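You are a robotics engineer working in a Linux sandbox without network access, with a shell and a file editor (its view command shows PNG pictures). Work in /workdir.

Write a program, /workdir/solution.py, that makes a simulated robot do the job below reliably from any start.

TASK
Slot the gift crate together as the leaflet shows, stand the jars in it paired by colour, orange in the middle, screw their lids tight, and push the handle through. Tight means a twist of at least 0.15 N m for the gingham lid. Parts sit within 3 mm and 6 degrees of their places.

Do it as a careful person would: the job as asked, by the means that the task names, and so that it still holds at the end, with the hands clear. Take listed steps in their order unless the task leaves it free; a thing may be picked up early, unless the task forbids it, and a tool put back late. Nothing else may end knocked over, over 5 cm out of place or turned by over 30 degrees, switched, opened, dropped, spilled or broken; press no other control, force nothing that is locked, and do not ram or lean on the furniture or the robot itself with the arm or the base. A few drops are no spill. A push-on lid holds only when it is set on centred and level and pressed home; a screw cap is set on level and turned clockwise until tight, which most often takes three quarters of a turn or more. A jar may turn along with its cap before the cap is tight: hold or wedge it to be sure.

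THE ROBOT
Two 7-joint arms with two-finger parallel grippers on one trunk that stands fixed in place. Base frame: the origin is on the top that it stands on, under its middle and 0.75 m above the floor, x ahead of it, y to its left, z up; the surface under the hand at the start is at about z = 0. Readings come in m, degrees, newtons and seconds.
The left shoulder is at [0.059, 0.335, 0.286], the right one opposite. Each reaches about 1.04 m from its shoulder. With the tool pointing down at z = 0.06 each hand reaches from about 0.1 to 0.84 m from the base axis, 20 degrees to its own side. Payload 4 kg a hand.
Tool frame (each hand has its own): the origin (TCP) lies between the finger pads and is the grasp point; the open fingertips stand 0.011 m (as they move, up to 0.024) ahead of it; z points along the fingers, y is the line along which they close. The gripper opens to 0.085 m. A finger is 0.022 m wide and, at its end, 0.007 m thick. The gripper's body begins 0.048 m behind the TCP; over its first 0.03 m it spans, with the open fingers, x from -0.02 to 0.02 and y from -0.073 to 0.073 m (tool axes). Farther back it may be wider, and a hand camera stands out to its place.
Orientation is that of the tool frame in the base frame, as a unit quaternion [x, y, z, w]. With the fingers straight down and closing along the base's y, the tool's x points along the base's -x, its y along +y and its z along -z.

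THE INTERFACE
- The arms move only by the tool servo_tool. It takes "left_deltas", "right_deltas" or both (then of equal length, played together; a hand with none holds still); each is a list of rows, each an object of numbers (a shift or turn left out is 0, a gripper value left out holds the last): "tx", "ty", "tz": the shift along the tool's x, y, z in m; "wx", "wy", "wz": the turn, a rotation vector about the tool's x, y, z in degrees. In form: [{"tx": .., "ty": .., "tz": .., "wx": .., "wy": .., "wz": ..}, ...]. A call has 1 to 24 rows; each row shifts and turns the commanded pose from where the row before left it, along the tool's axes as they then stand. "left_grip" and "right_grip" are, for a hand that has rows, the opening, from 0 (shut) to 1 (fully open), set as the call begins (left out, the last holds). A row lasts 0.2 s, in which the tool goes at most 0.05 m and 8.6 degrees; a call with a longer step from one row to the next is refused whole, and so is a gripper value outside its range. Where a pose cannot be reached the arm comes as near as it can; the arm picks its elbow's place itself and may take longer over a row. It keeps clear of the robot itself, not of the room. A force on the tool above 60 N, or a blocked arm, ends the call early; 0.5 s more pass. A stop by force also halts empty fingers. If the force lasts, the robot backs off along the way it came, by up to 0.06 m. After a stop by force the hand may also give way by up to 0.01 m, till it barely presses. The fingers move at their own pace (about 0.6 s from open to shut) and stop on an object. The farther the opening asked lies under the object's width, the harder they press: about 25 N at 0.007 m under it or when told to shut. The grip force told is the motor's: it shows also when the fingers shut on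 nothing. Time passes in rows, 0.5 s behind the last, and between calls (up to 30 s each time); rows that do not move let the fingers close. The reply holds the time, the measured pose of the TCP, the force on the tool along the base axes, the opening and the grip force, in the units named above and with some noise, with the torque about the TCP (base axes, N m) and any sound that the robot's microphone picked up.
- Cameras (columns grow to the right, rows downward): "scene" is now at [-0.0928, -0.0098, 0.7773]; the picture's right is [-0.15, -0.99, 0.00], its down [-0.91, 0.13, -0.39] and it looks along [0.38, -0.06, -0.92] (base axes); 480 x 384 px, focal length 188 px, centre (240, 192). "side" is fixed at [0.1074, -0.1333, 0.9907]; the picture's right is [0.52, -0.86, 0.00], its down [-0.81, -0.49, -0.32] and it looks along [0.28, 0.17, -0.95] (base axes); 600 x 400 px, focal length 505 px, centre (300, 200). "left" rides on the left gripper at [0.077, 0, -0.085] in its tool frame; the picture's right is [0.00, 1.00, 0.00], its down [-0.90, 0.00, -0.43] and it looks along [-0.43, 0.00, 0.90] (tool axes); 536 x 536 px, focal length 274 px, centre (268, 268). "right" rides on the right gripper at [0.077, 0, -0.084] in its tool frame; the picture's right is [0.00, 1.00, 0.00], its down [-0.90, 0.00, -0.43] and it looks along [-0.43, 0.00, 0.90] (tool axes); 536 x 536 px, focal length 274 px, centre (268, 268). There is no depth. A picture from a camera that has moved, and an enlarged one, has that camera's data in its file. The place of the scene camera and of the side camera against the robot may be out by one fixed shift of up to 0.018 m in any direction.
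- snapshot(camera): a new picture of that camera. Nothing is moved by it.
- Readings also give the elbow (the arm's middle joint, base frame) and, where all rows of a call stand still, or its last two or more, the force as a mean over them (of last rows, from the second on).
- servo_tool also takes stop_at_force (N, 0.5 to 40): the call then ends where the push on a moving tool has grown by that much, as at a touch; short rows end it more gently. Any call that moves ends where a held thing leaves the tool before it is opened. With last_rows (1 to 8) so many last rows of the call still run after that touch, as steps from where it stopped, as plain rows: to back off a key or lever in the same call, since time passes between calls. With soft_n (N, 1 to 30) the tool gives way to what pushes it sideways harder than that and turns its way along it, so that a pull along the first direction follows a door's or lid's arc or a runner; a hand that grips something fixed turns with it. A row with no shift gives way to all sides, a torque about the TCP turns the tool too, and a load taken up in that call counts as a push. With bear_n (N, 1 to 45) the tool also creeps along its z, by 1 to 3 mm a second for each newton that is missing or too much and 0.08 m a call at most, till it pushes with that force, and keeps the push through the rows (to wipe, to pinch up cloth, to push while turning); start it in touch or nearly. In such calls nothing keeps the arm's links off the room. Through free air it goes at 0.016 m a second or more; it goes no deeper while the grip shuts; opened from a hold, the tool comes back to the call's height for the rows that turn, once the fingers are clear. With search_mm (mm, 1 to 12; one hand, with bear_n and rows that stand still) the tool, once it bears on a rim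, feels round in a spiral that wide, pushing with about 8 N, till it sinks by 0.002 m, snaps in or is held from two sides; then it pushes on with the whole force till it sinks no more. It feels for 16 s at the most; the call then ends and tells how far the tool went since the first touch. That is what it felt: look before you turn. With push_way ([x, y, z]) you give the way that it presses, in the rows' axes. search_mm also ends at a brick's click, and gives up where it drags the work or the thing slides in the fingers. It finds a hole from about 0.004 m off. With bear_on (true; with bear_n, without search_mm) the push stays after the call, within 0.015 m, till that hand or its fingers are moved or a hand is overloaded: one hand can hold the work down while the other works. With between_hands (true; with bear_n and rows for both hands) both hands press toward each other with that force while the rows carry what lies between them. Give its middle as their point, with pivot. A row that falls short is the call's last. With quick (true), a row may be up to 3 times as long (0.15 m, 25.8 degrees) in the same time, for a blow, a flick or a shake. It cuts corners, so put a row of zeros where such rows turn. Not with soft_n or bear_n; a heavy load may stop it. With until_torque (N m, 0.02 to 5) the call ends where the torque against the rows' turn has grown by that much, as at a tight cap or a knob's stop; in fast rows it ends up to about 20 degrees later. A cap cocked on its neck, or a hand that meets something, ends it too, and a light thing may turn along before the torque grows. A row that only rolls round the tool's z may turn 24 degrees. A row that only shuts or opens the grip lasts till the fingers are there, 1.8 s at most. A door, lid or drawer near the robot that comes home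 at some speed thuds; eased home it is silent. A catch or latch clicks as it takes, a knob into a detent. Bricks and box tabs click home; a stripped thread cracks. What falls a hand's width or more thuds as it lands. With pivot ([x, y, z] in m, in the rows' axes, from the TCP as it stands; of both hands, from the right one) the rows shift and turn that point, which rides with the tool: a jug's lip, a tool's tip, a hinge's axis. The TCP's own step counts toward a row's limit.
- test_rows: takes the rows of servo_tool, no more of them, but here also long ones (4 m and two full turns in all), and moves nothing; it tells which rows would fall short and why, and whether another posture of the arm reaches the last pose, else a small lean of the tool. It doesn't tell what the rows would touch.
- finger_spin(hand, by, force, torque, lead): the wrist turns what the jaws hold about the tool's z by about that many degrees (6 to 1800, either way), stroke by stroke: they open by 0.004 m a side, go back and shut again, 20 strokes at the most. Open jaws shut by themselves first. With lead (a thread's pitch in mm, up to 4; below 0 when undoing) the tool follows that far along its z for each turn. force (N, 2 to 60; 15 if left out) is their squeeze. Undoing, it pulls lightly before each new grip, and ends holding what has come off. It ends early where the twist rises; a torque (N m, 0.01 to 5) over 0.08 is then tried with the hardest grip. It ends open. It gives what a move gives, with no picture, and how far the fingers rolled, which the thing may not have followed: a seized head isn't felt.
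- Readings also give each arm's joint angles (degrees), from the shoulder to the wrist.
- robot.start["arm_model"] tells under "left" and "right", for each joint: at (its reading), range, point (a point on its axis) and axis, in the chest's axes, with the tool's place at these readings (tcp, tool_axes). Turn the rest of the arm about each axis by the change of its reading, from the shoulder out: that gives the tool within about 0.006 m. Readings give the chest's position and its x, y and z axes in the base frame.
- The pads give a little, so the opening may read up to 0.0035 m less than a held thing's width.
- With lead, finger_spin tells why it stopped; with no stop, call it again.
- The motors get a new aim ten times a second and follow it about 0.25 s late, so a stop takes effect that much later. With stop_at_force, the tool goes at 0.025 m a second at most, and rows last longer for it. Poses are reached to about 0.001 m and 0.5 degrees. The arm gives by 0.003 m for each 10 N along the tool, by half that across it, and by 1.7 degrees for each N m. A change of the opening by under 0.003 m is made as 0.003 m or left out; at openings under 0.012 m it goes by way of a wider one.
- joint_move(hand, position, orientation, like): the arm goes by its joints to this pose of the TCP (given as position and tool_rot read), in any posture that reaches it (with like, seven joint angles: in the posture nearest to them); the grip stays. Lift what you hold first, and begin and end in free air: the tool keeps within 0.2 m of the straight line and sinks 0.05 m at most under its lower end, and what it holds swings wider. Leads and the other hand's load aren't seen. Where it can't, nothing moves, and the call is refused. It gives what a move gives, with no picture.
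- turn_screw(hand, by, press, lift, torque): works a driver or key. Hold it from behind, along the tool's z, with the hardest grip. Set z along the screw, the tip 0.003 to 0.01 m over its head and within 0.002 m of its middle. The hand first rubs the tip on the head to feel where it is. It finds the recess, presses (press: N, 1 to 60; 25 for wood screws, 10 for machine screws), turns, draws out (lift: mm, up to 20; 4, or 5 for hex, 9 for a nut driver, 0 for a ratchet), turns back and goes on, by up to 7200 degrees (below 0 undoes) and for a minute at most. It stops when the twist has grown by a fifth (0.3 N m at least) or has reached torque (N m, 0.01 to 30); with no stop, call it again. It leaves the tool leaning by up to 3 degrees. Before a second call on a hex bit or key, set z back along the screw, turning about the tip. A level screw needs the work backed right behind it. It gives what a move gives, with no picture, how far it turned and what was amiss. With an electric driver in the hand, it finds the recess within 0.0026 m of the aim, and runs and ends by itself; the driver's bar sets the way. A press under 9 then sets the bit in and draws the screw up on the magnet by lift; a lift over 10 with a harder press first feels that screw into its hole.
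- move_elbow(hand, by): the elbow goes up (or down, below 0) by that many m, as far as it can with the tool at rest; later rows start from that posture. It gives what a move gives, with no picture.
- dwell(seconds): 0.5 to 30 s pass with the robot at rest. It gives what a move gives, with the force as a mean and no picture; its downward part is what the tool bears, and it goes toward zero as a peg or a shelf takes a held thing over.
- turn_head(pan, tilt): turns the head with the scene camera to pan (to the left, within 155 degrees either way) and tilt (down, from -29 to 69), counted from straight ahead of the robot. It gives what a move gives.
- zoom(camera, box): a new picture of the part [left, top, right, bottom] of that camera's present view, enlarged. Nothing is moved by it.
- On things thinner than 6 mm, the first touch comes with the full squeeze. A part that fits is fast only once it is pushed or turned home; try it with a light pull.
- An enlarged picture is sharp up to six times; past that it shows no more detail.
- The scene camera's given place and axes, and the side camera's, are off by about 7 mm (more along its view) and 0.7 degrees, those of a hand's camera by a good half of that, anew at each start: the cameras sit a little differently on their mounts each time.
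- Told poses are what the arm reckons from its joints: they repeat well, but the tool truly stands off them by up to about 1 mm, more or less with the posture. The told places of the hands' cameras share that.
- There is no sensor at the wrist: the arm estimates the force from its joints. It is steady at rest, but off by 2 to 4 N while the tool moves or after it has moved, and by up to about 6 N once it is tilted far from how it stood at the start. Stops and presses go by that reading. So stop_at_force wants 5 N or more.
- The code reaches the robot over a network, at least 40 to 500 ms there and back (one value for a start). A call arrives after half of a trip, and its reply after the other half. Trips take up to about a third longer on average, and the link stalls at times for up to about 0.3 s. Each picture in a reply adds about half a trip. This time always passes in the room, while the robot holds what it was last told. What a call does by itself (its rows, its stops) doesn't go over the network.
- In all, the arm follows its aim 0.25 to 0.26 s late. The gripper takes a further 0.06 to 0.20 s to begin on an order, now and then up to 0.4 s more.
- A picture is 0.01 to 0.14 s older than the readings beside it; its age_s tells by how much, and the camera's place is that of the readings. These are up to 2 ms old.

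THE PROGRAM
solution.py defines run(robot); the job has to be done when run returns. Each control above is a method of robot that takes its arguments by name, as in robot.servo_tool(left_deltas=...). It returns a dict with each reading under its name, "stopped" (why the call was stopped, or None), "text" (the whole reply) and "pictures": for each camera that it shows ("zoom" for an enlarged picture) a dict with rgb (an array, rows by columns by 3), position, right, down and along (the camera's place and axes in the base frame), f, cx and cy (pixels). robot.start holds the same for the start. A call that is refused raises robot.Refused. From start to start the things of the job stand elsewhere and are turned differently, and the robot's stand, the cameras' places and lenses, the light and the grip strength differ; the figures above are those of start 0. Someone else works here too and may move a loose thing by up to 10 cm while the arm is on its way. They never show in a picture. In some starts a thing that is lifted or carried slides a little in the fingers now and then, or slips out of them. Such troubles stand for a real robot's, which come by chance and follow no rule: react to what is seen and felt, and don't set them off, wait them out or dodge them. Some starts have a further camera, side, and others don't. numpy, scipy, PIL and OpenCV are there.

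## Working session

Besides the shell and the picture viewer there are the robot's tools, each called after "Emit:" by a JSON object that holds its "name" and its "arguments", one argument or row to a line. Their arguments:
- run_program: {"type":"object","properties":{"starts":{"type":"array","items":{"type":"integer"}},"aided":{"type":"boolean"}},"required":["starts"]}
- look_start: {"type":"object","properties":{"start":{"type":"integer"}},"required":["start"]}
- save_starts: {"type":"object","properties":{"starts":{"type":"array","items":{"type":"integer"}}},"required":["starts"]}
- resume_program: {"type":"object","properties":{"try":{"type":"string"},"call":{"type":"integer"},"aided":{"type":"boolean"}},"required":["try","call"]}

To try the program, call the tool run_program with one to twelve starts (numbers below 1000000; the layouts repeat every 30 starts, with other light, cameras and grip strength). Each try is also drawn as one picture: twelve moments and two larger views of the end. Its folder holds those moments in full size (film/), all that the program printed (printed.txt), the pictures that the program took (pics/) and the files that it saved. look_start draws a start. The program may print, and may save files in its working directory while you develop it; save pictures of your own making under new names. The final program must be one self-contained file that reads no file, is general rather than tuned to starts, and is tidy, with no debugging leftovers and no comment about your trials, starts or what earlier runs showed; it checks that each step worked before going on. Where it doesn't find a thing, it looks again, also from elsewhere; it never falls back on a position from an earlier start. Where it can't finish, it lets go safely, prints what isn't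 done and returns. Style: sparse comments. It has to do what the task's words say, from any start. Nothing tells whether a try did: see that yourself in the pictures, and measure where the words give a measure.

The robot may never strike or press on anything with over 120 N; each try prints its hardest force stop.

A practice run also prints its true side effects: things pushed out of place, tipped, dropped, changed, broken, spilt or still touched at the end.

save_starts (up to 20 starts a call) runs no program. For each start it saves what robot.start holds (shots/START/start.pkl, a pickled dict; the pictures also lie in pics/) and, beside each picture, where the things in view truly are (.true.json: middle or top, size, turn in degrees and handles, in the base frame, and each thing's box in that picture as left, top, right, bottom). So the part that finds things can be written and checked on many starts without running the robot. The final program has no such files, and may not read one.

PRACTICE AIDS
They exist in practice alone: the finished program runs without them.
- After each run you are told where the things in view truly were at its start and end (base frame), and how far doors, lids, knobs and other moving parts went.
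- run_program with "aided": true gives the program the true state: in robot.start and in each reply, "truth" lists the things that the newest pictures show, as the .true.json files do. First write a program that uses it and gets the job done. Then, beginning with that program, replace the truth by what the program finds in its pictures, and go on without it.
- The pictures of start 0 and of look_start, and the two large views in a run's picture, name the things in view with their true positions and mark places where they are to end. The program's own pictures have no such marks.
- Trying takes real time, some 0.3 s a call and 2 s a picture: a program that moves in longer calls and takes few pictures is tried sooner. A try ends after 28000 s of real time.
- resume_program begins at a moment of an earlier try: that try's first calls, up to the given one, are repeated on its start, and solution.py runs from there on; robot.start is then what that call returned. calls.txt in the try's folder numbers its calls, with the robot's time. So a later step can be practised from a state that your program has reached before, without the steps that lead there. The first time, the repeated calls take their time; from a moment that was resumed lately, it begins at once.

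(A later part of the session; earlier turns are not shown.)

```bash
cd /workdir && cat src/f_job.py | tail -n +520
```

```text
            self.failures.append((arm, frame_of(goal)))
        raise Trouble(f'the {step.name} is out of reach')

    def fetch(self, step, attempt):
        """Take a part for this step, looking at it closely first."""
        thing = min(self.find(step), key=lambda thing: thing.tries + (thing.score < 0.62) - 4 * self.room.over_base(thing))
        thing.tries += 1
        arm, grasp, hover = self.plan(step, thing)
        views = []
        for _ in range(7):
            if not views or views[-1].mount is not arm.mount:
                views = [self.view_of(arm, thing.place, hover[3] + np.r_[np.roll([70, -70, 110, -110, 35, -35], -attempt), 0])]
            elif len(views) > 1 and close_to(frame_of(hover), frame_of(arm.stance), 0.02, 16):
                break
            else:
                self.travel(arm, hover, grasp.entry)
                views.append(arm.look())
            before = thing.T
            if not self.room.track(thing, views[-3:]):
                self.lost = thing.place
                raise Trouble(f'the {step.name} is not where it was')
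            compare('seen', thing)  # dbg
            if not close_to(before, thing.T, 0.012, 180):
                views = views[-1:]
            self.check_neighbours(thing, views)
            arm, grasp, hover = self.plan(step, thing, views, (arm, frame_of(hover)))
        else:
            raise Trouble(f'the {step.name} was not seen well enough')
        self.travel(arm, hover, grasp.entry)
        self.grip(arm, thing, grasp)
        if not self.room.threaded(thing):
            arm.move(arm.backed(0.03), step=0.01)
            arm.move(self.hover(arm, arm.backed(-0.03), grasp.width))
        return arm

    def check_neighbours(self, thing, views):
        for other in list(self.room.things):
            if other.seat is None and other is not thing and np.linalg.norm(other.place - thing.place) < 0.16:
                if views[-1].sees(apply(other.T, other.model.corners), self.room.others(other)).mean() > 0.85 and len(views) == 1:
                    if not self.room.track(other, views):
                        trace('lost neighbour', other.model.name, other.place)  # dbg

    def grip(self, arm, thing, grasp):
        """Come in along the fingers and shut them on the thing."""
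        goal, start = arm.stance_for(thing.T @ grasp.G), arm.stance
        blocked = all(arm.feel(goal, force=force) and np.linalg.norm(arm.tool[:3, 3] - goal[:3]) > 1.5 * MM for force in (7, 5.5))
        if not blocked:
            in_hand = inverse(grasp.G)
            in_hand[[0, 2], 3] = (inverse(arm.tool) @ thing.T)[[0, 2], 3]
            arm.shut()
            trace('grip', thing.model.name, arm.opening, grasp.width)  # dbg
            if -3.5 * MM < arm.opening - grasp.width < 2 * MM:
                arm.held, arm.grasp, arm.in_hand = thing, grasp, in_hand
                return
            arm.let_go(grasp.entry)
        self.failures.append((arm, frame_of(goal)))
        arm.move(start, step=0.015)
        raise Trouble(f'the {thing.model.name} was not gripped')

    def check_grip(self, arm, view):
        """See how the thing sits in the fingers. Returns False if it may have slid and this camera can't tell how."""
        thing = arm.held
        compare('held before', thing)  # dbg
        free, axes = (3, 0.7, 2, 0.4, 5, 6 if thing.model in (JAR, LID) else 0.4), view.tool[:3, :3]
        if thing.model is LID:
            T, score, near = thing.T, 0.0, self.room.nearby(LID, thing.T, [thing])
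            for tilt in (0, -15, 15, -30, 30, -45, 45):
                if score < 0.6:
                    tipped = shifted(thing.T, 0, spin(axes[:, 1] * np.radians(tilt)))
                    T, score = max((T, score), fit_checks(tipped, [view], free, near, axes, [0]), key=lambda found: found[1])
        else:
            T, score = best_fit(thing.model, thing.T, [view], free, axes=axes, enough=0.6)
        compare('held %.2f' % score, Thing(thing.model, T))  # dbg
        kept = close_to(T, thing.T, 3 * MM, 5 if thing.model is JAR else 3)
        if score > 0.45 and (thing.model is LID or not kept):
            arm.in_hand, thing.T = inverse(view.tool) @ T, T
        return score > 0.45 if thing.model is LID else kept and score > 0.3

    def side_vantage(self, arm):
        """The free stance from which the other hand sees most of the held thing's face, or None."""
        thing, free = arm.held, arm.other
        points, around = apply(thing.T, thing.model.corners), self.room.others(thing) + [(hand(arm.opening), arm.tool)]

        def merit(stance):
            eye = apply(frame_of(stance), free.camera[:3, 3])
            return (1 - hidden(points, eye, around).mean()) * abs(unit(eye - thing.place) @ arm.tool[:3, 1]) * min(free.yaw_room(stance) / 20, 1)

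        stances = [free.aim(thing.place - UP * 0.015, distance, free.side * yaw, pitch, 6)
                   for yaw in range(210, 271, 15) for distance, pitch in ((0.28, -37), (0.28, -45), (0.33, -41))]
        return next((stance for stance in sorted(stances, key=merit, reverse=True)
                     if self.is_free(free, stance, 0.019) and free.can_follow(self.route(free, stance, None))), None)

    def sight(self, arm, own):
        """Have the free hand look at the held thing from the side, and note how it has slid in the fingers."""
        thing, free, stance = arm.held, arm.other, self.side_vantage(arm)
        trace('side vantage', stance)  # dbg
        if stance is None:
            return
        with suppress(Trouble):
            self.travel(free, stance)
            view = free.look()
            frame = self.room.fit_crate([view])
            if frame is not None:
                view.move(self.room.frame @ inverse(frame))
            play = (4, 0.7, 4, 0.6, 5, 6 if thing.model is JAR else 0.6)
            T, score = max((best_fit(thing.model, shifted(thing.T, -UP * slid * MM), [own, view], play, self.room.others(thing),
                                     arm.tool[:3, :3], 0.6) for slid in (0, 6, 12, 18)), key=lambda found: found[1])
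            compare('sighted %.2f' % score, Thing(thing.model, T))  # dbg
            if score > 0.5:
                arm.in_hand, thing.T = inverse(own.tool) @ T, T
        self.park(free)

    def meeting(self, giver, planner, second):
        """A pose of the held thing at which both hands can have it, facing each other across the middle; or None."""
        taker, first = giver.other, inverse(giver.in_hand)
        across = unit(first[:3, 2] - second.G[:3, 2]) * giver.side
        ahead = unit(np.cross(across, first[:3, 2] + second.G[:3, 2] - 0.01 * first[:3, 0]))
        turned = np.array([ahead, -across, np.cross(across, ahead)]) @ pose(-(first[:3, 3] + second.G[:3, 3]) / 2)[:3]
        lowest = 0.24 if angle_between(first[:3, 2], second.G[:3, 2]) < 135 else 0.28

        def cost(T):
            return planner.effort(giver, T @ first, 115) + planner.effort(taker, T @ second.G, 115)

        poses = [pose([0.42, 0, lowest], rot('y', roll)) @ pose(turned[:, 3], turned[:, :3]) for roll in range(0, 360, 15)]
        for T in sorted((T for T in poses if cost(T) < np.inf), key=cost)[:8]:
            offer, take = giver.stance_for(T @ first), taker.stance_for(T @ second.G)
            if (giver.can_follow(self.route(giver, offer, None))
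                    and taker.can_follow([*taker.arc(taker.stance, taker.backed(0.06, take)), take])):
                return T
        return None

    def hand_over(self, giver, planner):
        thing, taker, first = giver.held, giver.other, inverse(giver.in_hand)
        self.park(taker)
        if giver.wound_up(giver.park):
            self.park(giver)
        second = planner.partner(giver, giver.grasp, first, self.offers)[1]
        T = second and self.meeting(giver, planner, second)
        if T is None:
            self.put_down(giver)
            raise Trouble(f'the {thing.model.name} was set down for a new grip')
        self.offers.append(second)
        self.travel(giver, giver.stance_for(T @ first))
        trace('meeting', giver.stance, taker.stance_for(thing.T @ second.G), giver.joints)  # dbg
        views = []
        for distance in (0.1, 0.06):
            stance = taker.backed(distance, taker.stance_for(thing.T @ second.G))
            if not views and isinstance(thing.model, Plate):
                stance = taker.aim(thing.place, 0.19, stance[3] - 25 * taker.side)
                stance = stance if self.clearance(taker, stance) > 0.015 else taker.backed(0.06, stance)
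            elif not views:
                stance = max((stance + [0, 0, 0, roll, 0, 0] for roll in (-70, 70)), key=taker.yaw_room)
            self.travel(taker, stance, second.entry)
            views.append(taker.look())
            seen = self.room.measure(thing.model, thing.T, views, [thing], 0.72)
            compare('offered %.2f' % seen.score, seen); trace('moved by', apart(seen.T, thing.T), taker.joints)  # dbg
            if seen.score > 0.5:
                giver.in_hand, thing.T = inverse(giver.tool) @ seen.T, seen.T
                second = min((grasp for grasp in grasps(thing.model) if grasp.entry == second.entry and grasp.cost == second.cost),
                             key=lambda grasp: np.dot(apart(thing.T @ grasp.G, T @ self.offers[-1].G), (1000, 1)))
        taker.move(taker.backed(0.055, taker.stance_for(thing.T @ second.G)))
        self.grip(taker, thing, second)
        self.offers.pop()
        giver.let_go(giver.grasp.release)
        giver.move(giver.backed(0.08), step=0.015)
        self.park(giver)
        return taker

    def put_down(self, arm):
        """Set what the hand holds on a bare part of the mat: a jar or lid upright, else on its lowest face, else as it is."""
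        thing = arm.held
        if thing is None:
            return
        self.park(arm.other)
        middle = self.room.frame[:3, 3] + [0.06, 0.22 * arm.side, MAT]
        views = [self.view_of(arm, middle, arm.side * (yaw + np.array([0, 30, -30])), 0.32) for yaw in (60, 150)]
        self.check_grip(arm, views[-1])
        k = np.argmax(np.abs(thing.T[2, :3]))
        tops = [thing.T[:3, 2]] * (thing.model in (JAR, LID)) + [thing.T[:3, k] * np.sign(thing.T[2, k]), -arm.tool[:3, 2]]
        for lift, top in product((0, 6 * MM), tops):
            goals = [shifted(T, UP * lift) for T in self.room.resting_places(thing, top, views, middle)]
            goal = Planner(self.room, thing, goals, steepest=60).placing(arm, inverse(arm.in_hand), arm.grasp.entry)[1]
            if goal is not None:
                break
        else:
            raise Trouble(f'no room to set the {thing.model.name} down')
        stance = arm.stance_for(goal @ inverse(arm.in_hand))
        self.travel(arm, stance + np.r_[UP * 0.03, 0, 0, 0])
        arm.feel(stance - np.r_[UP * 0.002, 0, 0, 0], force=5.5)
        arm.let_go(arm.grasp.entry)
        arm.move(self.hover(arm, arm.stance, arm.opening), step=0.02)

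    # Putting in

    def carry_out(self, step):
        self.failures, self.offers = [], []
        for attempt in range(10):
            try:
                if attempt:
                    self.regroup(step, attempt)
                if step.thing is None:
                    arm = next((arm for arm in self.arms if arm.held), None) or self.fetch(step, attempt)
                    (self.thread_handle if step.model is HANDLE else self.fit_part)(arm, step)
                if step.model is LID:
                    self.tighten(step)
                elif step.model is HANDLE:
                    self.centre_handle(step)
                step.done = True
                return
            except (Trouble, self.robot.Refused) as trouble:
                print(f'{step.name}: {trouble}')
                trace('TROUBLE', trouble)  # dbg
                self.rise()
        raise Trouble(f'the {step.name} would not go in')

    def rise(self):
        """After a mishap: draw both hands up, and forget a thing that has left the fingers."""
        for arm in self.arms:
            if arm.held and not arm.holds():
                self.lost = arm.held.place
                self.room.things.remove(arm.held)
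                arm.held = None
            if arm.stance[2] < 0.25:
                if not arm.held:
                    arm.attempt(arm.stance, arm.stance, opening=max(arm.asked, arm.opening + 6 * MM * (arm.asked == 0)))
                arm.attempt(arm.backed(0.05), step=0.015)
                arm.attempt(np.r_[arm.stance[:2], max(arm.stance[2], 0.25), arm.stance[3:]], step=0.025)

    def regroup(self, step, attempt):
        """Have a free hand find the crate again from high up. Now and then start afresh, and see what lies in the way."""
        for arm in self.arms:
            if arm.held and attempt % 3 == 2:
                self.put_down(arm)
                self.lost = (self.room.frame @ step.seat)[:3, 3]
        arm = min(self.arms, key=lambda arm: (arm.held is not None, arm.parked()))
        self.park(arm.other)
        self.find_crate(self.view_of(arm, self.room.frame[:3, 3], arm.side * (np.array([40, 90, 0]) + 30 * attempt), 0.36, high=5))
        if arm.other.held:
            self.park(arm)

    def fit_part(self, arm, step):
        """Put the held thing in its seat, let go and check it."""
        thing = arm.held
        planner = Planner(self.room, thing, self.goals(step))
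        if planner.goal(arm) is None:
            arm = self.hand_over(arm, planner)
        goal = planner.goal(arm)
        if goal is None:
            raise Trouble(f'no room for the hand at the {step.name}\'s seat')
        lowering = Lowering(self, arm, step, inverse(self.room.frame) @ goal)
        lowering.set_lid() if step.model is LID else lowering.set_part()
        arm.let_go(arm.grasp.release)
        arm.move(self.hover(arm, arm.stance, arm.opening), step=0.02)
        if not self.sits_in(arm, thing, lowering.seat):
            raise Trouble(f'the {step.name} is not in its place')
        self.adopt(step, thing)

    def adopt(self, step, thing):
        """Note that a thing is now part of the crate."""
        step.thing = thing
        if step.model is LID:
            step.turned = -wrap(heading(step.under.thing.seat[:3, 0]), 90)
        self.room.seat(thing, thing.T if step.model in (JAR, LID) else self.room.frame @ step.seat, step.seat[2, 3])

    def sits_in(self, arm, thing, seat):
        """Measure a part that was let go: a plate from two sides, and any part from more if that leaves doubt."""
        arm.move(arm.stance)
        views = [arm.look()]
        for turn in (70, 110, None):
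            self.find_crate(views[-1])
            if len(views) > 1 or not isinstance(thing.model, Plate):
                seen = self.room.measure_seated(thing, views, seat)
                compare('placed %.2f' % seen.score, seen)  # dbg
                if seen.score > 0.5 and close_to(seen.T, self.room.frame @ seat, *{JAR: (4 * MM, 12), LID: (5 * MM, 12)}.get(thing.model, (3 * MM, 6))):
                    thing.T = seen.T
                    return True
            if turn:
                views.append(self.view_of(arm, thing.place, arm.stance[3] + np.array([turn, -turn, 180 - turn, turn - 180]), pitch=8))
        thing.T = self.room.measure(thing.model, thing.T, views, [thing], 0.72).T
        return False

    # Lids

    def stroke_range(self, arm, lid, jar):
        """The widest yaws between which the open hand can sweep round a lid with the lid in view."""
        place, top = lid.place + UP * (tip_reach(LID_WIDTH) - 1 * MM), lid.place + ring(4 * MM, LID.height / 2, 4)
        around = self.room.nearby(LID, lid.T, [lid, jar], 0.1)

        def fits(yaw):
            tool = pose(place, facing(yaw))
            return (arm.reaches(np.r_[place, yaw, 0, 0], 0) and not hidden(top, apply(tool, arm.camera[:3, 3]), around).any()
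                    and all(gap(hand(LID_RELEASE), tool, model, T, 1 * MM) > 0.3 * MM for model, T in around))

        yaws = heading(place - arm.shoulder) + arm.side * 160 + np.arange(-150, 151, 3)
        spans = np.flatnonzero(np.diff(np.r_[0, [fits(yaw) for yaw in yaws], 0])).reshape(-1, 2)
        trace('spans', arm.name, [(yaws[a].round(), yaws[b - 1].round()) for a, b in spans])  # dbg
        if not len(spans):
            return 0.0, 0.0
        first, last = max(spans, key=lambda span: min(span[1] - span[0], 23) - abs(span.mean() - 50) / 100)
        middle, half = (yaws[first] + yaws[last - 1]) / 2, min((yaws[last - 1] - yaws[first]) / 2 - 2, 31)
        return middle - half, middle + half

    def view_lid(self, arm, step):
        """Look at a lid on its jar, and note where both stand."""
        lid, jar, view = step.thing, step.under.thing, arm.look()
        self.find_crate(view)
        seen = self.room.measure_seated(lid, [view], step.seat)
        compare('lid on %.2f' % seen.score, seen)  # dbg
        if seen.score > 0.5 and np.linalg.norm((seen.place - (self.room.frame @ step.seat)[:3, 3])[:2]) < 4 * MM:
            step.turned -= wrap(heading(seen.T[:3, 0]) - heading(lid.T[:3, 0]))
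            self.room.seat(lid, seen.T, lid.seat[2, 3])
        self.room.seat(jar, pose(lid.place, jar.T[:3, :3]), jar.seat[2, 3])
        return view

    def jar_skew(self, step, view):
        """How far a closed jar stands askew in its cell, by the thread, by the turn since it wedged, and by sight."""
        jar, reckoned = step.under.thing, [THREAD - 0.5 - step.turned, step.eased - WEDGED]
        square = pose(jar.place, self.room.frame[:3, :3])
        skew = np.median([*reckoned, self.room.jar_turn(jar, square, view, np.mean(reckoned))])
        trace('jar skew %.1f' % skew, reckoned, self.room.jar_turn(jar, square, view, np.mean(reckoned)))  # dbg
        self.room.seat(jar, square @ pose(R=rot('z', skew)), jar.seat[2, 3])
        compare('skewed', jar)  # dbg
        return skew

    def tighten(self, step):
        """Screw a lid tight, which wedges its jar in the cell, and then turn the jar square again."""
        ranges = {arm: self.stroke_range(arm, step.thing, step.under.thing) for arm in self.arms}
        arm = max(self.arms, key=lambda arm: np.ptp(ranges[arm]) + 12 * (not arm.parked()))
        if np.ptp(ranges[arm]) < 18:
            step.thing.seat[:2, 3] = step.seat[:2, 3]
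            raise Trouble('no room to turn the lid')
        self.park(arm.other)
        strokes = Strokes(self.room, arm, step, *ranges[arm])
        self.travel(arm, strokes.above(strokes.high, 0.045), LID_WIDTH + 0.009)
        for _ in range(5):
            view = self.view_lid(arm, step)
            if step.eased is None:
                strokes.take_hold(strokes.high)
                strokes.screw()
                skew = np.clip(THREAD - 1 - step.turned, -WEDGED - 5, -WEDGED + 5)
            else:
                skew = self.jar_skew(step, view)
                if abs(skew) < 3.5:
                    return
                strokes.take_hold(strokes.high if skew > 0 else strokes.low)
            strokes.turn(-skew)
            strokes.leave()
        raise Trouble('the jar does not stand square')

    # Handle

    def thread_handle(self, arm, step):
        goals, begun = self.goals(step), self.room.threaded(arm.held)
        goal = min(goals, key=lambda T: np.dot(apart(T, arm.held.T), (100, 1))) if begun else Planner(self.room, arm.held, goals).goal(arm)
        if goal is None:
            self.put_down(arm)
            raise Trouble('the handle was set down for a new grip')
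        threading = Threading(self, arm, inverse(self.room.frame) @ goal)
        if not begun:
            self.travel(arm, threading.stance(0.2, 0.05))
            self.check_grip(arm, arm.look())
            self.travel(arm, threading.stance(0.188))
        try:
            threading.pass_holes()
        except Trouble:
            threading.draw_out()
            raise
        step.thing, arm.held.seat = arm.held, threading.seat
        arm.let_go(arm.grasp.entry)
        arm.move(self.hover(arm, arm.stance, arm.opening), step=0.02)

    def centre_handle(self, step):
        """Slide the handle, by the end that stands out, till it stands out alike at both ends."""
        handle = step.thing
        arm = next((arm for arm in self.arms if not arm.parked()), self.arms[1])
        self.park(arm.other)
        for _ in range(5):
            yaw = heading(self.room.frame[:3, 0])
            view = self.view_of(arm, (self.room.frame @ step.seat)[:3, 3], [yaw, yaw + 180], 0.2, -10, 5)
            self.find_crate(view)
            ends = self.room.nearby(HANDLE, handle.T, [handle])
            T, score = best_fit(HANDLE, handle.T, [view], (1, 1, 4, 0.5, 0.5, 0), ends, handle.T[:3, :3], 0.85)
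            compare('handle in %.2f' % score, Thing(HANDLE, T))  # dbg
            offset = handle.seat[1, 3] = apply(inverse(self.room.frame), T[:3, 3])[1]
            if score < 0.5 or abs(offset) > 17 * MM:
                step.thing = handle.seat = None
                raise Trouble('the handle is not seen in both holes')
            if abs(offset) < 1.2 * MM:
                return
            side = np.sign(offset) if abs(offset) > 4 * MM else arm.side
            if side != arm.side:
                self.park(arm)
                arm = arm.other
                self.find_crate(self.view_of(arm, handle.place, [yaw, yaw + 180], 0.2, -10, 5))
            start, goal = (arm.stance_for(self.room.frame @ step.seat @ pose([0, side * 0.1025 + y, tip_reach(0.012) - 0.009], facing(90 * side)))
                           for y in (side * max(side * offset, 0), side * max(-side * offset, 0)))
            self.travel(arm, arm.backed(0.05, start), 0.026)
            if not arm.feel(start):
                arm.shut()
                arm.feel(goal, force=10)
                handle.seat[1, 3] = 0
            arm.let_go(0.026)
            arm.move(arm.backed(0.05), step=0.02)
        raise Trouble('the handle does not stay in the middle')

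    # The end

    def inspect(self):
        """Look the crate over; a step whose part is not seen in its place counts as not done. Jars hide under their lids."""
        doubts = [step for step in self.steps if step.model is not JAR]
        for turn in (0, 45):
            views = self.look_about(self.room.frame[:3, 3], turn, slanted=turn > 0) if doubts else []
            if views and self.room.track_crate(views[:3]):
                for step in list(doubts):
                    seen = (self.room.measure_seated(step.thing, best_views(views, step.thing.place[None], 4), step.seat) if step.model is LID
                            else self.room.measure(step.model, step.thing.T, views, [step.thing]))
                    compare('final %.2f' % seen.score, seen)  # dbg
                    if seen.score > 0.45 and np.linalg.norm(seen.place - step.thing.place) < 4.5 * MM:
                        doubts.remove(step)
        for step in doubts:
            step.done = False

    def withdraw(self):
        """Put down what is held and take both hands away."""
        for arm in self.arms:
            for act in (self.put_down, self.park):
                with suppress(Trouble, self.robot.Refused):
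                    act(arm)


def run(robot):
    job = Job(robot)
    try:
        job.work()
    except (Trouble, robot.Refused) as trouble:
        print('Stopped:', trouble)
    job.withdraw()
    left = [step.name for step in job.steps if not step.done]
    print('Not done: ' + ', '.join(left) if left else 'The crate is packed.')
    finish(job)  # dbg
```

```bash
cd /workdir && cat src/z_debug.py; cat src/d_arm.py
```

```text
import builtins, time, pickle, os, resource
cv2.setNumThreads(1)
np.set_printoptions(precision=4, suppress=True, linewidth=200)
STATE = dict(calls=0, truth=[], t=0, looks=[], t0=time.time(), job=None)
MODELS = {m.name: m for m in (BASE, END, SIDE, LONG, SHORT, JAR, LID, HANDLE)}
def fmt(a):
    if isinstance(a, (float, np.floating)): return '%.4g' % a
    if isinstance(a, np.ndarray) and a.shape == (4, 4): return '%s y%.2f' % ((a[:3, 3] * 1000).round(1), heading(a[:3, 0]))
    if isinstance(a, (tuple, list)): return '(' + ' '.join(map(fmt, a)) + ')'
    return str(a)
def trace(*a):
    with open('log.txt', 'a') as f: builtins.print('%d %.0f' % (STATE['calls'], STATE['t']), *map(fmt, a), file=f)
def heard(reply, why):
    sounds = [l for l in reply['text'].split('\n') if 'sound' in l or 'heard' in l or 'microphone' in l]
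    if sounds or why: trace('  ..', (why or '')[:100], sounds or '', [l[:200] for l in reply['text'].split('\n') if 'out of reach' in l] or '')
def drift(arm, path, options):
    with open('drift.txt', 'a') as f: builtins.print(STATE['calls'], arm.name[0], 'H' if arm.held else '-', len(path) - 1, '%.0f' % (1000 * np.linalg.norm(path[0][:3] - path[-1][:3])), list(options), ((arm.measured(arm.stance[3]) - arm.stance) * [1e3, 1e3, 1e3, 1, 1, 1]).round(1), arm.joints.round(), file=f)
def looked(arm, view, reply):
    drift(arm, [arm.stance], {'look': 1})
    STATE['looks'].append(dict(call=STATE['calls'], arm=arm.name, tool=view.tool, opening=view.opening, other=(arm.other.opening, arm.other.tool),
        held=arm.held and (arm.held.model.name, arm.in_hand), truth=reply.get('truth'), things=dump(STATE['job'].room) if STATE['job'].room else None))
def dump(room):
    return dict(frame=room.frame, things=[(t.model.name, t.T, t.score, t.jam, t.seat) for t in room.things])
def compare(tag, thing):
    c = [t for t in STATE['truth'] if thing.model.name in t['name']]
    if not c: return trace(tag, thing.model.name, thing.T, 'tilt %.1f' % angle_between(thing.T[:3, 2], UP))
    t = min(c, key=lambda t: np.linalg.norm(t['centre'] - thing.place))
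    if np.linalg.norm(t['centre'] - thing.place) > 0.03: return trace(tag, thing.model.name, thing.T, 'tilt %.1f' % angle_between(thing.T[:3, 2], UP))
    trace(tag, thing.model.name, 'err', ((thing.place - t['centre']) * 1000).round(1), 'true', np.array(t['centre']), 'yaw %.1f/%s' % (heading(thing.T[:3, 0]), t['yaw']), 'tilt %.1f/%s' % (angle_between(thing.T[:3, 2], UP), t.get('tilt')))
def save(job):
    pickle.dump(dict(drops=STATE.get('drops'), looks=STATE['looks'], mounts={a.name: (a.mount.error, a.mount.gain) for a in job.arms}), open('looks.pkl', 'wb'))
def checkpoint(job, step):
    r = job.room; k = job.steps.index(step) if step else len(job.steps)
    STATE['dropped'] = 0
    trace('=== step', k, step and step.name, 'real %.0f' % (time.time() - STATE['t0']))
    pickle.dump(dict(calls=STATE['calls'], room=dump(r), done=[s.thing and r.things.index(s.thing) for s in job.steps],
        rest={n: getattr(r, n) for n in ('centre', 'half', 'tray', 'tray_half')}, fixtures=[(f.model.pieces, f.T) for f in r.fixtures],
        arms=[(a.stance, a.mount.error, a.mount.gain, a.camera) for a in job.arms]), open('state%d.pkl' % k, 'wb'))
    save(job)
def restore(job):
    STATE['job'] = job
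    if not RESUME: return False
    d = pickle.load(open(RESUME, 'rb')); STATE['calls'] = d['calls']
    r = job.room = Room.__new__(Room); r.__dict__.update(d['rest']); r.frame = d['room']['frame']; r.things = []
    r.fixtures = [Thing(Solid(p), T) for p, T in d['fixtures']]; r.leaflet = r.fixtures[2] if len(r.fixtures) > 2 else None
    for name, T, score, jam, seat in d['room']['things']:
        t = Thing(MODELS[name], T, score); t.jam, t.seat = jam, seat; r.things.append(t)
    for s, k in zip(job.steps, d['done']): s.thing = k and r.things[k]; s.done = bool(k)
    for a, (stance, error, gain, camera) in zip(job.arms, d['arms']):
        a.stance, a.mount.error, a.mount.gain, a.camera, a.looks = stance, error, gain, camera, 1 if '016' in RESUME else 15
    return True
def finish(job):
    save(job); trace('=== end real %.0f' % (time.time() - STATE['t0']), 'cpu %.0f' % time.process_time(), 'MB', resource.getrusage(resource.RUSAGE_SELF).ru_maxrss // 1024)
def dropping(robot, k):
    """Test aid: open the fingers in mid carry now and then."""
    arm = next((a for a in STATE['job'].arms if a.held and a.name + '_deltas' in k), None) if STATE['job'] else None
    if arm is None or 'stop_at_force' in k or arm.name + '_grip' in k or arm.other.held: return None
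    rng = STATE.setdefault('rng', np.random.default_rng(int(abs(robot.start['left_position'][0]) * 1e4) + SEED))
    if STATE.get('carry') is not arm.grasp or STATE.get('carried') is not arm.held or STATE.get('tries') != arm.held.tries:
        STATE['carry'], STATE['carried'], STATE['tries'] = arm.grasp, arm.held, arm.held.tries
        chance = DROP.get(arm.held.model.name, 0) * STATE.get('armed', 1) * (STATE.get('dropped', 0) < 1)
        STATE['left'] = (rng.integers(3, 6) if rng.random() < 0.25 else rng.integers(6, 26)) if rng.random() < chance else 1e9
    rows = k[arm.name + '_deltas']
    if STATE['left'] > len(rows):
        STATE['left'] -= len(rows); return None
    n, key = max(int(STATE['left']), 1), arm.name + '_deltas'
    STATE['left'] = 1e9; STATE['calls'] += 3; STATE['dropped'] = STATE.get('dropped', 0) + 1
    lean = rng.normal(0, 3, 2) * (n > 2 or arm.held.place[2] > 0.09) * (not STATE['job'].room.threaded(arm.held))
    reply = robot.servo_tool(**{key: rows[:n] + [dict(wx=float(np.clip(lean[0], -5, 5)), wy=float(np.clip(lean[1], -5, 5)))] * (3 if n < 22 else 0)})
    arm.read(reply); trace('DROPPING', arm.held.model.name, arm.held.T, 'tilt %.0f' % angle_between(arm.held.T[:3, 2], UP))
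    STATE.setdefault('drops', []).append(dict(call=STATE['calls'], name=arm.held.model.name, jam=arm.held.jam, T=arm.held.T))
    robot.servo_tool(**{key: (rows[n:n + 2] + [{}] * 4)[:4], arm.name + '_grip': float(min((arm.opening + 0.007) / 0.085, 1))})
    reply = dict(robot.servo_tool(**{key: [{}] * 2, arm.name + '_grip': 0.0 if not STATE['job'].room.threaded(arm.held) else 0.3}))
    reply['stopped'] = 'the held thing left the tool (forced)'
    return reply
def gather(job):
    restore(job); job.get_bearings(); STATE['armed'] = 0
    built = [7, 7, 4, 2, 7, 0][int(abs(job.robot.start['left_position'][0]) * 1e4) % 6]
    order = job.steps[:built] + job.steps[built:7] + [job.steps[k] for k in (19, 7, 13, 9, 14, 11, 15, 8, 16, 10, 17)][:11 if built == 7 else 5]
    for k, step in enumerate(order):
        checkpoint(job, step); STATE['dropped'] = 0
        if k < built:
            job.carry_out(step); continue
        STATE['armed'] = 1
        try:
            arm = job.fetch(step, 0)
            for _ in range(3):
                job.travel(arm, arm.stance_for(pose([*(job.room.frame @ step.seat)[:2, 3], 0.2], arm.tool[:3, :3])))
                job.travel(arm, arm.park)
        except (Trouble, job.robot.Refused) as trouble:
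            trace('TROUBLE', trouble); job.rise()
        if job.lost is not None:
            place, job.lost = job.lost, None
            try: job.look_about(place, 0, slanted=True)
            except Trouble as trouble: trace('TROUBLE', trouble); job.rise()
    checkpoint(job, None)
class Spy:
    def __init__(self, robot):
        self.robot, self.start, self.Refused = robot, dict(robot.start), robot.Refused
        if RESUME: self.start['pictures'] = pickle.load(open('/workdir/shots/0/start.pkl', 'rb'))['pictures']
    def __getattr__(self, name):
        def call(**k):
            reply = dropping(self.robot, k) if name == 'servo_tool' and DROP else None
            if reply is None:
                STATE['calls'] += 1
                reply = getattr(self.robot, name)(**k)
            STATE['truth'] = reply.get('truth') or STATE['truth']; STATE['t'] = reply.get('time_s', STATE['t'])
            return reply
        return call
plain_run = run
def run(robot):
    if GATHER: Job.work = gather
    try:
        plain_run(Spy(robot))
    except Exception:
        import traceback; trace(traceback.format_exc()); save(STATE['job']); raise


# ---------------------------------------------------------------- arms

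class Arm:
    """One arm with its camera. A stance is the tool's x, y, z, its yaw (unwrapped) and its lean about the base's x and y."""

    def __init__(self, robot, name):
        self.robot, self.name = robot, name
        self.side = 1 if name == 'left' else -1
        self.shoulder = np.array([0.059, 0.335 * self.side, 0.286])
        self.park = np.array([0.47, 0.43 * self.side, 0.33, 110 * self.side, 0, 0])
        self.mount, self.other, self.looks, self.asked = Mount(), None, 0, 0.085
        self.held = self.grasp = self.in_hand = None
        self.read(robot.start)
        self.stance = self.measured(heading(self.tool[:3, 3] - self.shoulder) + self.side * (160 - self.joints[6]))
        self.camera = inverse(self.tool) @ camera_pose(robot.start['pictures'][name])

    def read(self, reply):
        self.opening, self.twist = reply[self.name + '_opening'], reply[self.name + '_torque'][2]
        self.joints = np.array(reply[self.name + '_joint angles'])
        self.stands_at(pose(reply[self.name + '_position'], Rotation.from_quat(reply[self.name + '_tool_rot']).as_matrix()))

    def stands_at(self, tool):
        self.tool = tool
        if self.held:
            self.held.T = tool @ self.in_hand

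    def measured(self, yaw):
        return np.r_[self.tool[:3, 3], angles_of(self.tool[:3, :3], yaw)]

    def parked(self):
        return np.abs(self.stance[:3] - self.park[:3]).max() < 0.01

    def wound_up(self, goal):
        """True when the shoulder's joints are turned the wrong way round, or the wrist's are for an upright goal."""
        return self.joints[1] < 0 and abs(self.joints[0]) > 100 or self.joints[5] < 0 and np.hypot(*goal[4:]) < 30

    def unwind(self):
        """From the parking place, stand the upper arm upright and turn the joints back."""
        stance = np.r_[self.shoulder[:2] + [0.32, 0], 0.3, self.park[3:]] if self.joints[1] < 0 else self.park
        self.attempt(stance)
        self.raise_elbow()
        trace('unwind', self.name, self.joints)  # dbg
        if self.tool[2, 3] > 0.25:
            with suppress(self.robot.Refused):
                self.read(self.robot.joint_move(hand=self.name, position=stance[:3].tolist(), like=[0, 0, 0, 100, 0, 70, 70],
                                                orientation=Rotation.from_matrix(facing(*stance[3:])).as_quat().tolist()))
                self.stance = stance
        trace('unwound', self.name, self.joints)  # dbg

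    def raise_elbow(self):
        self.read(self.robot.move_elbow(hand=self.name, by=0.2))

    def holds(self):
        return self.held is not None and abs(self.opening - self.grasp.width) < 4 * MM

    def yaw_room(self, stance):
        """Degrees left to the nearer end of the wrist's range."""
        return 155 - abs(self.side * (stance[3] - heading(stance[:3] - self.shoulder)) - 160)

    def wrist(self, stance):
        """Where the wrist is, seen from the shoulder."""
        return stance[:3] - 0.31 * facing(*stance[3:])[:, 2] - self.shoulder

    def cramped(self, stance):
        """True where the elbow is at its limit, or so nearly over the shoulder that the joints there may swing round."""
        wrist = self.wrist(stance)
        span = np.linalg.norm(wrist)
        return span < 0.255 or angle_between(wrist, UP) - np.degrees(np.arccos(min((span ** 2 + 0.0786) / (0.842 * span), 1))) < 7

    def eased(self, stance):
        """A stance moved out from the shoulder till the arm has room."""
        while self.cramped(stance):
            stance = stance + np.r_[unit(self.wrist(stance)[:2]) * 0.005, 0, 0, 0, 0]
        return stance

    def reaches(self, stance, margin=0.012):
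        wrist = self.wrist(stance)
        return (self.yaw_room(stance) >= 0 and np.hypot(*wrist[:2]) > 0.18 + margin and 0.255 + margin < np.linalg.norm(wrist) < 0.7
                and np.hypot(*(stance[:2] - self.other.shoulder[:2])) > 0.2 + 3 * margin)

    def stance_for(self, T):
        return np.r_[T[:3, 3], angles_of(T[:3, :3], heading(T[:3, 3] - self.shoulder) + self.side * 160)]

    def aim(self, target, distance, yaw, pitch=0.0, high=15.0):
        """The stance that shows the target so many degrees above the picture's middle."""
        R = rot('z', yaw) @ rot('y', pitch) @ DOWN
        camera = pose(R=R) @ self.camera
        return self.stance_for(pose(target - camera[:3, :3] @ rot('x', high)[:, 2] * distance - camera[:3, 3], R))

    def arc(self, start, goal):
        """Stances from start to goal on a curve round the shoulder, a row apart."""
        a, b = ([np.hypot(*(s[:2] - self.shoulder[:2])), heading(s[:3] - self.shoulder), *s[2:]] for s in (start, goal))
        count = max(np.linalg.norm(goal[:3] - start[:3]) / 0.03, np.abs(goal[3:] - start[3:]).sum() / 8)
        return [np.r_[self.shoulder[:2] + s[0] * rot('z', s[1])[:2, 0], s[2:]] for s in np.linspace(a, b, int(count) + 2)[1:]]

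    def line(self, goals, step, turn):
        """Stances from the present one through the goals, no farther apart than a step and a turn."""
        path = [self.stance]
        for goal in goals:
            change = goal - path[-1]
            count = int(np.ceil(max(np.linalg.norm(change[:3]) / step, np.abs(change[3:]).sum() / turn, 1)))
            path += list(np.linspace(path[-1], goal, count + 1)[1:])
        return path

    def rows(self, goals, step, turn):
        path = self.line(goals, step, turn)
        steps = [inverse(frame_of(a)) @ frame_of(b) for a, b in zip(path, path[1:])]
        return path, [dict(zip(('tx', 'ty', 'tz', 'wx', 'wy', 'wz'), map(float, [*T[:3, 3], *np.degrees(spin_of(T[:3, :3]))])))
                      for T in steps]

    def can_follow(self, goals):
        try:
            reply = self.robot.test_rows(**{self.name + '_deltas': self.rows(goals[::-1 - len(goals) // 12][::-1], 0.3, 60)[1]})
        except self.robot.Refused:
            return False
        trace('test', self.name, reply['text'][:300]) if 'fall short' in reply['text'] else 0  # dbg
        return 'fall short' not in reply['text']

    def attempt(self, *goals, opening=None, step=0.04, turn=8.4, **options):
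        """Go through the stances in straight lines; a repeated stance is a pause. Returns why it ended early, or None."""
        path, rows = self.rows(goals or [self.stance], step, turn)
        if opening is not None:
            self.asked, options[self.name + '_grip'] = opening, float(np.clip(opening / 0.085, 0, 1))
        for first in range(0, len(rows), 24):
            reply = self.robot.servo_tool(**{self.name + '_deltas': rows[first:first + 24]}, **options)
            self.read(reply)
            why = reply['stopped'] or ('out of reach' if 'out of reach' in reply['text'] else None)
            heard(reply, why)  # dbg
            if why:
                part = path[first:first + 25]
                line = np.vstack([np.linspace(a, b, 20) for a, b in zip(part, part[1:])])
                nearest = min(line, key=lambda stance: np.hypot(*np.multiply(apart(frame_of(stance), self.tool), (1, MM))))
                self.stance = nearest if "row's line" in why else self.measured(nearest[3])
                return why
        self.stance = path[-1]
        drift(self, path, options)  # dbg
        if not close_to(frame_of(self.stance), self.tool, 4.5 * MM, 2) and not self.held:
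            trace('off', self.name, apart(frame_of(self.stance), self.tool))  # dbg
            self.stance = self.measured(self.stance[3])
        return None

    def move(self, *goals, **options):
        self.check(self.attempt(*goals, **options))

    def check(self, why):
        if why:
            raise Trouble(f'the {self.name} arm was stopped: {why}')
        if self.held and not self.holds():
            raise Trouble(f'the {self.held.model.name} slipped out')

    def feel(self, *goals, force=7.0):
        """Go slowly till something is touched; True if so."""
        why = self.attempt(*goals, goals[-1], step=0.005, turn=3, stop_at_force=force)
        self.check(None)
        return why is not None

    def backed(self, distance, stance=None):
        """A stance drawn back along the fingers."""
        stance = self.stance if stance is None else stance
        return stance - np.r_[facing(*stance[3:])[:, 2] * distance, 0, 0, 0]

    def shut(self):
        self.move(self.stance, self.stance, opening=0)

    def let_go(self, opening):
        self.held = None
        self.move(self.stance, self.stance, opening=opening)

    def look(self, free=True):
        """Take a picture. Its camera pose also tells where the tool stands, and in free air where it was sent."""
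        reply = self.robot.snapshot(camera=self.name)
        picture = reply['pictures'][self.name]
        if free:
            self.looks += 1
            change = inverse(self.tool @ self.camera) @ camera_pose(picture)
            self.camera = self.camera @ pose(change[:3, 3] / self.looks, spin(spin_of(change[:3, :3]) / self.looks))
        self.stands_at(camera_pose(picture) @ inverse(self.camera))
        if free:
            self.stance = (self.stance + self.measured(self.stance[3])) / 2
        view = View(picture, self.mount, self.tool, self.opening, [(hand(self.other.opening), self.other.tool)])
        looked(self, view, reply)  # dbg
        return view
```

```bash
cd /workdir && grep -n "def \|^class " src/c_find.py && sed -n '/def measure_seated/,/^    def [a-z_]*(self.*$/p' src/c_find.py | head -60; sed -n '/def seat(/,/^$/p' src/c_find.py; sed -n '/def lowered/,/^$/p' src/*.py | head -20; grep -n "final\|lid on" runs/039_start132/log.txt | cut -c1-140 | tail -40
```

```text
5:class Chart:
8:    def __init__(self, views, centre, half, level, cell=1.5 * MM, known=()):
13:    def mean(self, tint, treat=lambda values: values):
22:    def grain(self):
30:    def peaks(self, score, apart, count):
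36:    def discs(self, radius):
43:    def rectangles(self, length, width, count, whole=True):
70:def base_pose(x, y, yaw, z=MAT + BASE.thickness / 2):
74:def find_base(view, centre, half):
81:def calibrate(views, rough):
86:    def misses(x):
111:class Thing:
114:    def __init__(self, model, T, score=1.0):
120:    def place(self):
123:    def overlaps(self, other):
131:class Crate:
134:    def __init__(self, parts):
137:    def edges(self, view, T):
145:    def likeliest(self, views, T, places, others, count):
160:class Rummage:
163:    def __init__(self, room, views, centre, half, known):
175:    def along(self, view, points, ways):
182:    def is_open(self, points, margin):
189:    def lines(self, longest, count):
216:    def by_lines(self, model):
227:    def by_colour(self):
244:    def guesses(self, model, count):
260:class Room:
263:    def __init__(self, views, base):
279:    def find_leaflet(self, views):
293:    def beyond_tray(self, points):
297:    def floor(self, points, ease=0.012):
300:    def over_base(self, thing):
303:    def threaded(self, thing):
308:    def others(self, *but):
311:    def guesses(self, model, lying, whole, views, centre, half, known):
313:        def chart(height, cell=1.5 * MM):
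316:        def at(place, height, yaws, R=np.eye(3)):
319:        def patches(chart, tint, radius, count):
322:        def bars(height, length, width, count, R, under=0.0):
345:    def nearby(self, model, T, but, within=0.04):
348:    def measure(self, model, T, views, but=(), enough=0.0, count=4):
361:    def measure_seated(self, thing, views, seat):
371:    def seat(self, thing, T, height):
377:    def locate_jar(self, jar, views):
385:    def jar_turn(self, jar, T, view, about):
391:    def settle(self, thing, views, near):
404:    def search(self, model, views, count, centre=None, half=None, but=(), thorough=True):
425:    def rummage(self, model, views, centre, half=0.2):
431:    def track(self, thing, views):
443:    def fit_crate(self, views):
447:        def fit_from(place, yaw):
467:    def track_crate(self, views):
477:    def resting_places(self, thing, top, views, middle):
487:    def unswept(self, points, views):
494:    def share(self, tint, points, views):
499:    def judge(self, thing, views):
522:def looks_of(model, T, views):
527:def distinct(things, known, least, most):
536:def lowered(T, z, views):
542:def best_views(views, points, count):
550:def largest_patch(mask):
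    def measure_seated(self, thing, views, seat):
        """Measure a part that is thought to stand level at a seat. A lid's checks repeat, so a fit far from it counts less."""
        if thing.model is LID:
            T, near = pose([*(self.frame @ seat)[:2, 3], thing.place[2]], thing.T[:3, :3]), self.nearby(LID, thing.T, [thing])
            fits = [fit_checks(shifted(T, beside), views, (2, 2, 2.5, 6, 6, 3), near, turns=[0]) for beside in [0, *ring(3 * MM, 0, 6)]]
            return Thing(LID, *max(fits, key=lambda found: found[1] - 60 * max(np.linalg.norm((found[0] - T)[:2, 3]) - 2.5 * MM, 0)))
        level = shifted(thing.T, 0, swing(thing.T[:3, 2], UP))
        level[2, 3] = self.frame[2, 3] + {END: 73, SIDE: 40, JAR: 47}.get(thing.model, 36) * MM
        return Thing(thing.model, *best_fit(thing.model, level, views, (2, 2, 0, 0, 0, 4), self.nearby(thing.model, level, [thing]), enough=0.7))

    def seat(self, thing, T, height):
    def seat(self, thing, T, height):
        """Make a thing part of the crate, level at this height."""
        seen = inverse(self.frame) @ T
        thing.seat = pose([*seen[:2, 3], height], rot('z', heading(seen[:3, 0])))
        thing.T = self.frame @ thing.seat

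def lowered(T, z, views):
    """A pose moved along the line of sight to a known height."""
    sight = T[:3, 3] - np.mean([view.eye for view in views], axis=0)
    return shifted(T, sight * (z - T[2, 3]) / sight[2])

305:464 802 lid on 0.79 lid [367.2  56.9  72.2] y165.10 tilt 0.6
332:516 867 lid on 0.78 lid [365.6  55.4  69.6] y-14.10 tilt 0.3
366:546 925 lid on 0.85 lid [310.8  55.3  72.5] y-90.22 tilt 0.7
386:584 975 lid on 0.82 lid [310.4  59.   70.2] y89.25 tilt 0.2
420:614 1029 lid on 0.78 lid [368.4  -1.   72.9] y75.29 tilt 0.4
443:653 1082 lid on 0.78 lid [369.7   0.   70.4] y-103.42 tilt 0.3
477:682 1135 lid on 0.84 lid [312.8   0.1  73.3] y90.01 tilt 0.6
495:715 1181 lid on 0.83 lid [312.9   0.3  70.3] y-87.52 tilt 0.4
537:761 1269 lid on 0.78 lid [369.8 -56.5  72.2] y-90.38 tilt 0.8
563:814 1338 lid on 0.75 lid [371.4 -54.5  70.7] y91.32 tilt 0.7
597:843 1389 lid on 0.75 lid [311.4 -55.8  72.7] y14.75 tilt 0.2
623:896 1457 lid on 0.75 lid [311.7 -55.2  70. ] y-163.72 tilt 0.3
662:955 1553 final 0.69 end [340.3 -84.2  72. ] y0.16 tilt 0.0
663:955 1553 final 0.65 end [340.6  84.9  72. ] y-0.19 tilt 0.0
664:955 1553 final 0.92 side [284.5   0.   40. ] y89.65 tilt 0.0
665:955 1553 final 0.88 side [396.9   0.   40. ] y89.83 tilt 0.0
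666:955 1553 final 0.75 long divider [340.9   0.3  36. ] y90.63 tilt 0.0
667:955 1553 final 0.78 short divider [341.  -27.5  36. ] y-1.41 tilt 0.0
668:955 1553 final 0.73 short divider [337.8  28.6  36. ] y1.32 tilt 0.0
669:955 1553 final 0.81 lid [370.2  57.2  70. ] y-15.77 tilt 0.6
670:955 1553 final 0.84 lid [311.6  57.4  70.1] y89.03 tilt 0.7
671:955 1553 final 0.87 lid [369.3   3.1  70.1] y-100.55 tilt 0.6
672:955 1553 final 0.93 lid [313.3   1.6  70.2] y-89.44 tilt 0.8
673:955 1553 final 0.84 lid [370.3 -54.9  70.2] y90.87 tilt 0.3
674:955 1553 final 0.78 lid [311.8 -55.3  70. ] y-163.76 tilt 0.2
675:955 1553 final 0.82 handle [340.2   0.1 119.8] y-90.35 tilt 89.8
677:969 1586 final 0.80 lid [370.1  57.3  69.8] y-15.77 tilt 0.1
```

```bash
cd /workdir && for d in runs/039_*; do echo $d; grep -h "TROUBLE" $d/log.txt | cut -c1-120; done; for d in runs/039_*; do grep -h "^[0-9]* [0-9]* final" $d/log.txt | grep -v lid | cut -c1-110 | head -0; done
```

```text
runs/039_start130
runs/039_start132
727 1210 TROUBLE the lid was not gripped
runs/039_start134
484 898 TROUBLE the left arm was stopped: stopped in row 18 (left hand): the held thing left the tool; the commanded pos
runs/039_start135
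63 133 TROUBLE the left arm was stopped: stopped in row 8 (left hand): the held thing left the tool; the commanded pose 
runs/039_start136
61 149 TROUBLE the left arm was stopped: stopped in row 3 (left hand): the held thing left the tool; the commanded pose 
160 359 TROUBLE the side was set down for a new grip
347 731 TROUBLE the jar was not gripped
487 977 TROUBLE the cherry lid was not seen well enough
runs/039_start137
805 1328 TROUBLE the grape lid is not where it was
837 1393 TROUBLE the lid was set down for a new grip
runs/039_start138
406 727 TROUBLE the lid was not gripped
707 1251 TROUBLE the lid was set down for a new grip
runs/039_start139
337 641 TROUBLE the jar was not gripped
runs/039_start140
339 575 TROUBLE the jar was not gripped
378 637 TROUBLE the right arm was stopped: stopped in row 3 (right hand): the held thing left the tool; the commanded po
runs/039_start141
runs/039_start142
800 1435 TROUBLE the lid was set down for a new grip
runs/039_start143
```

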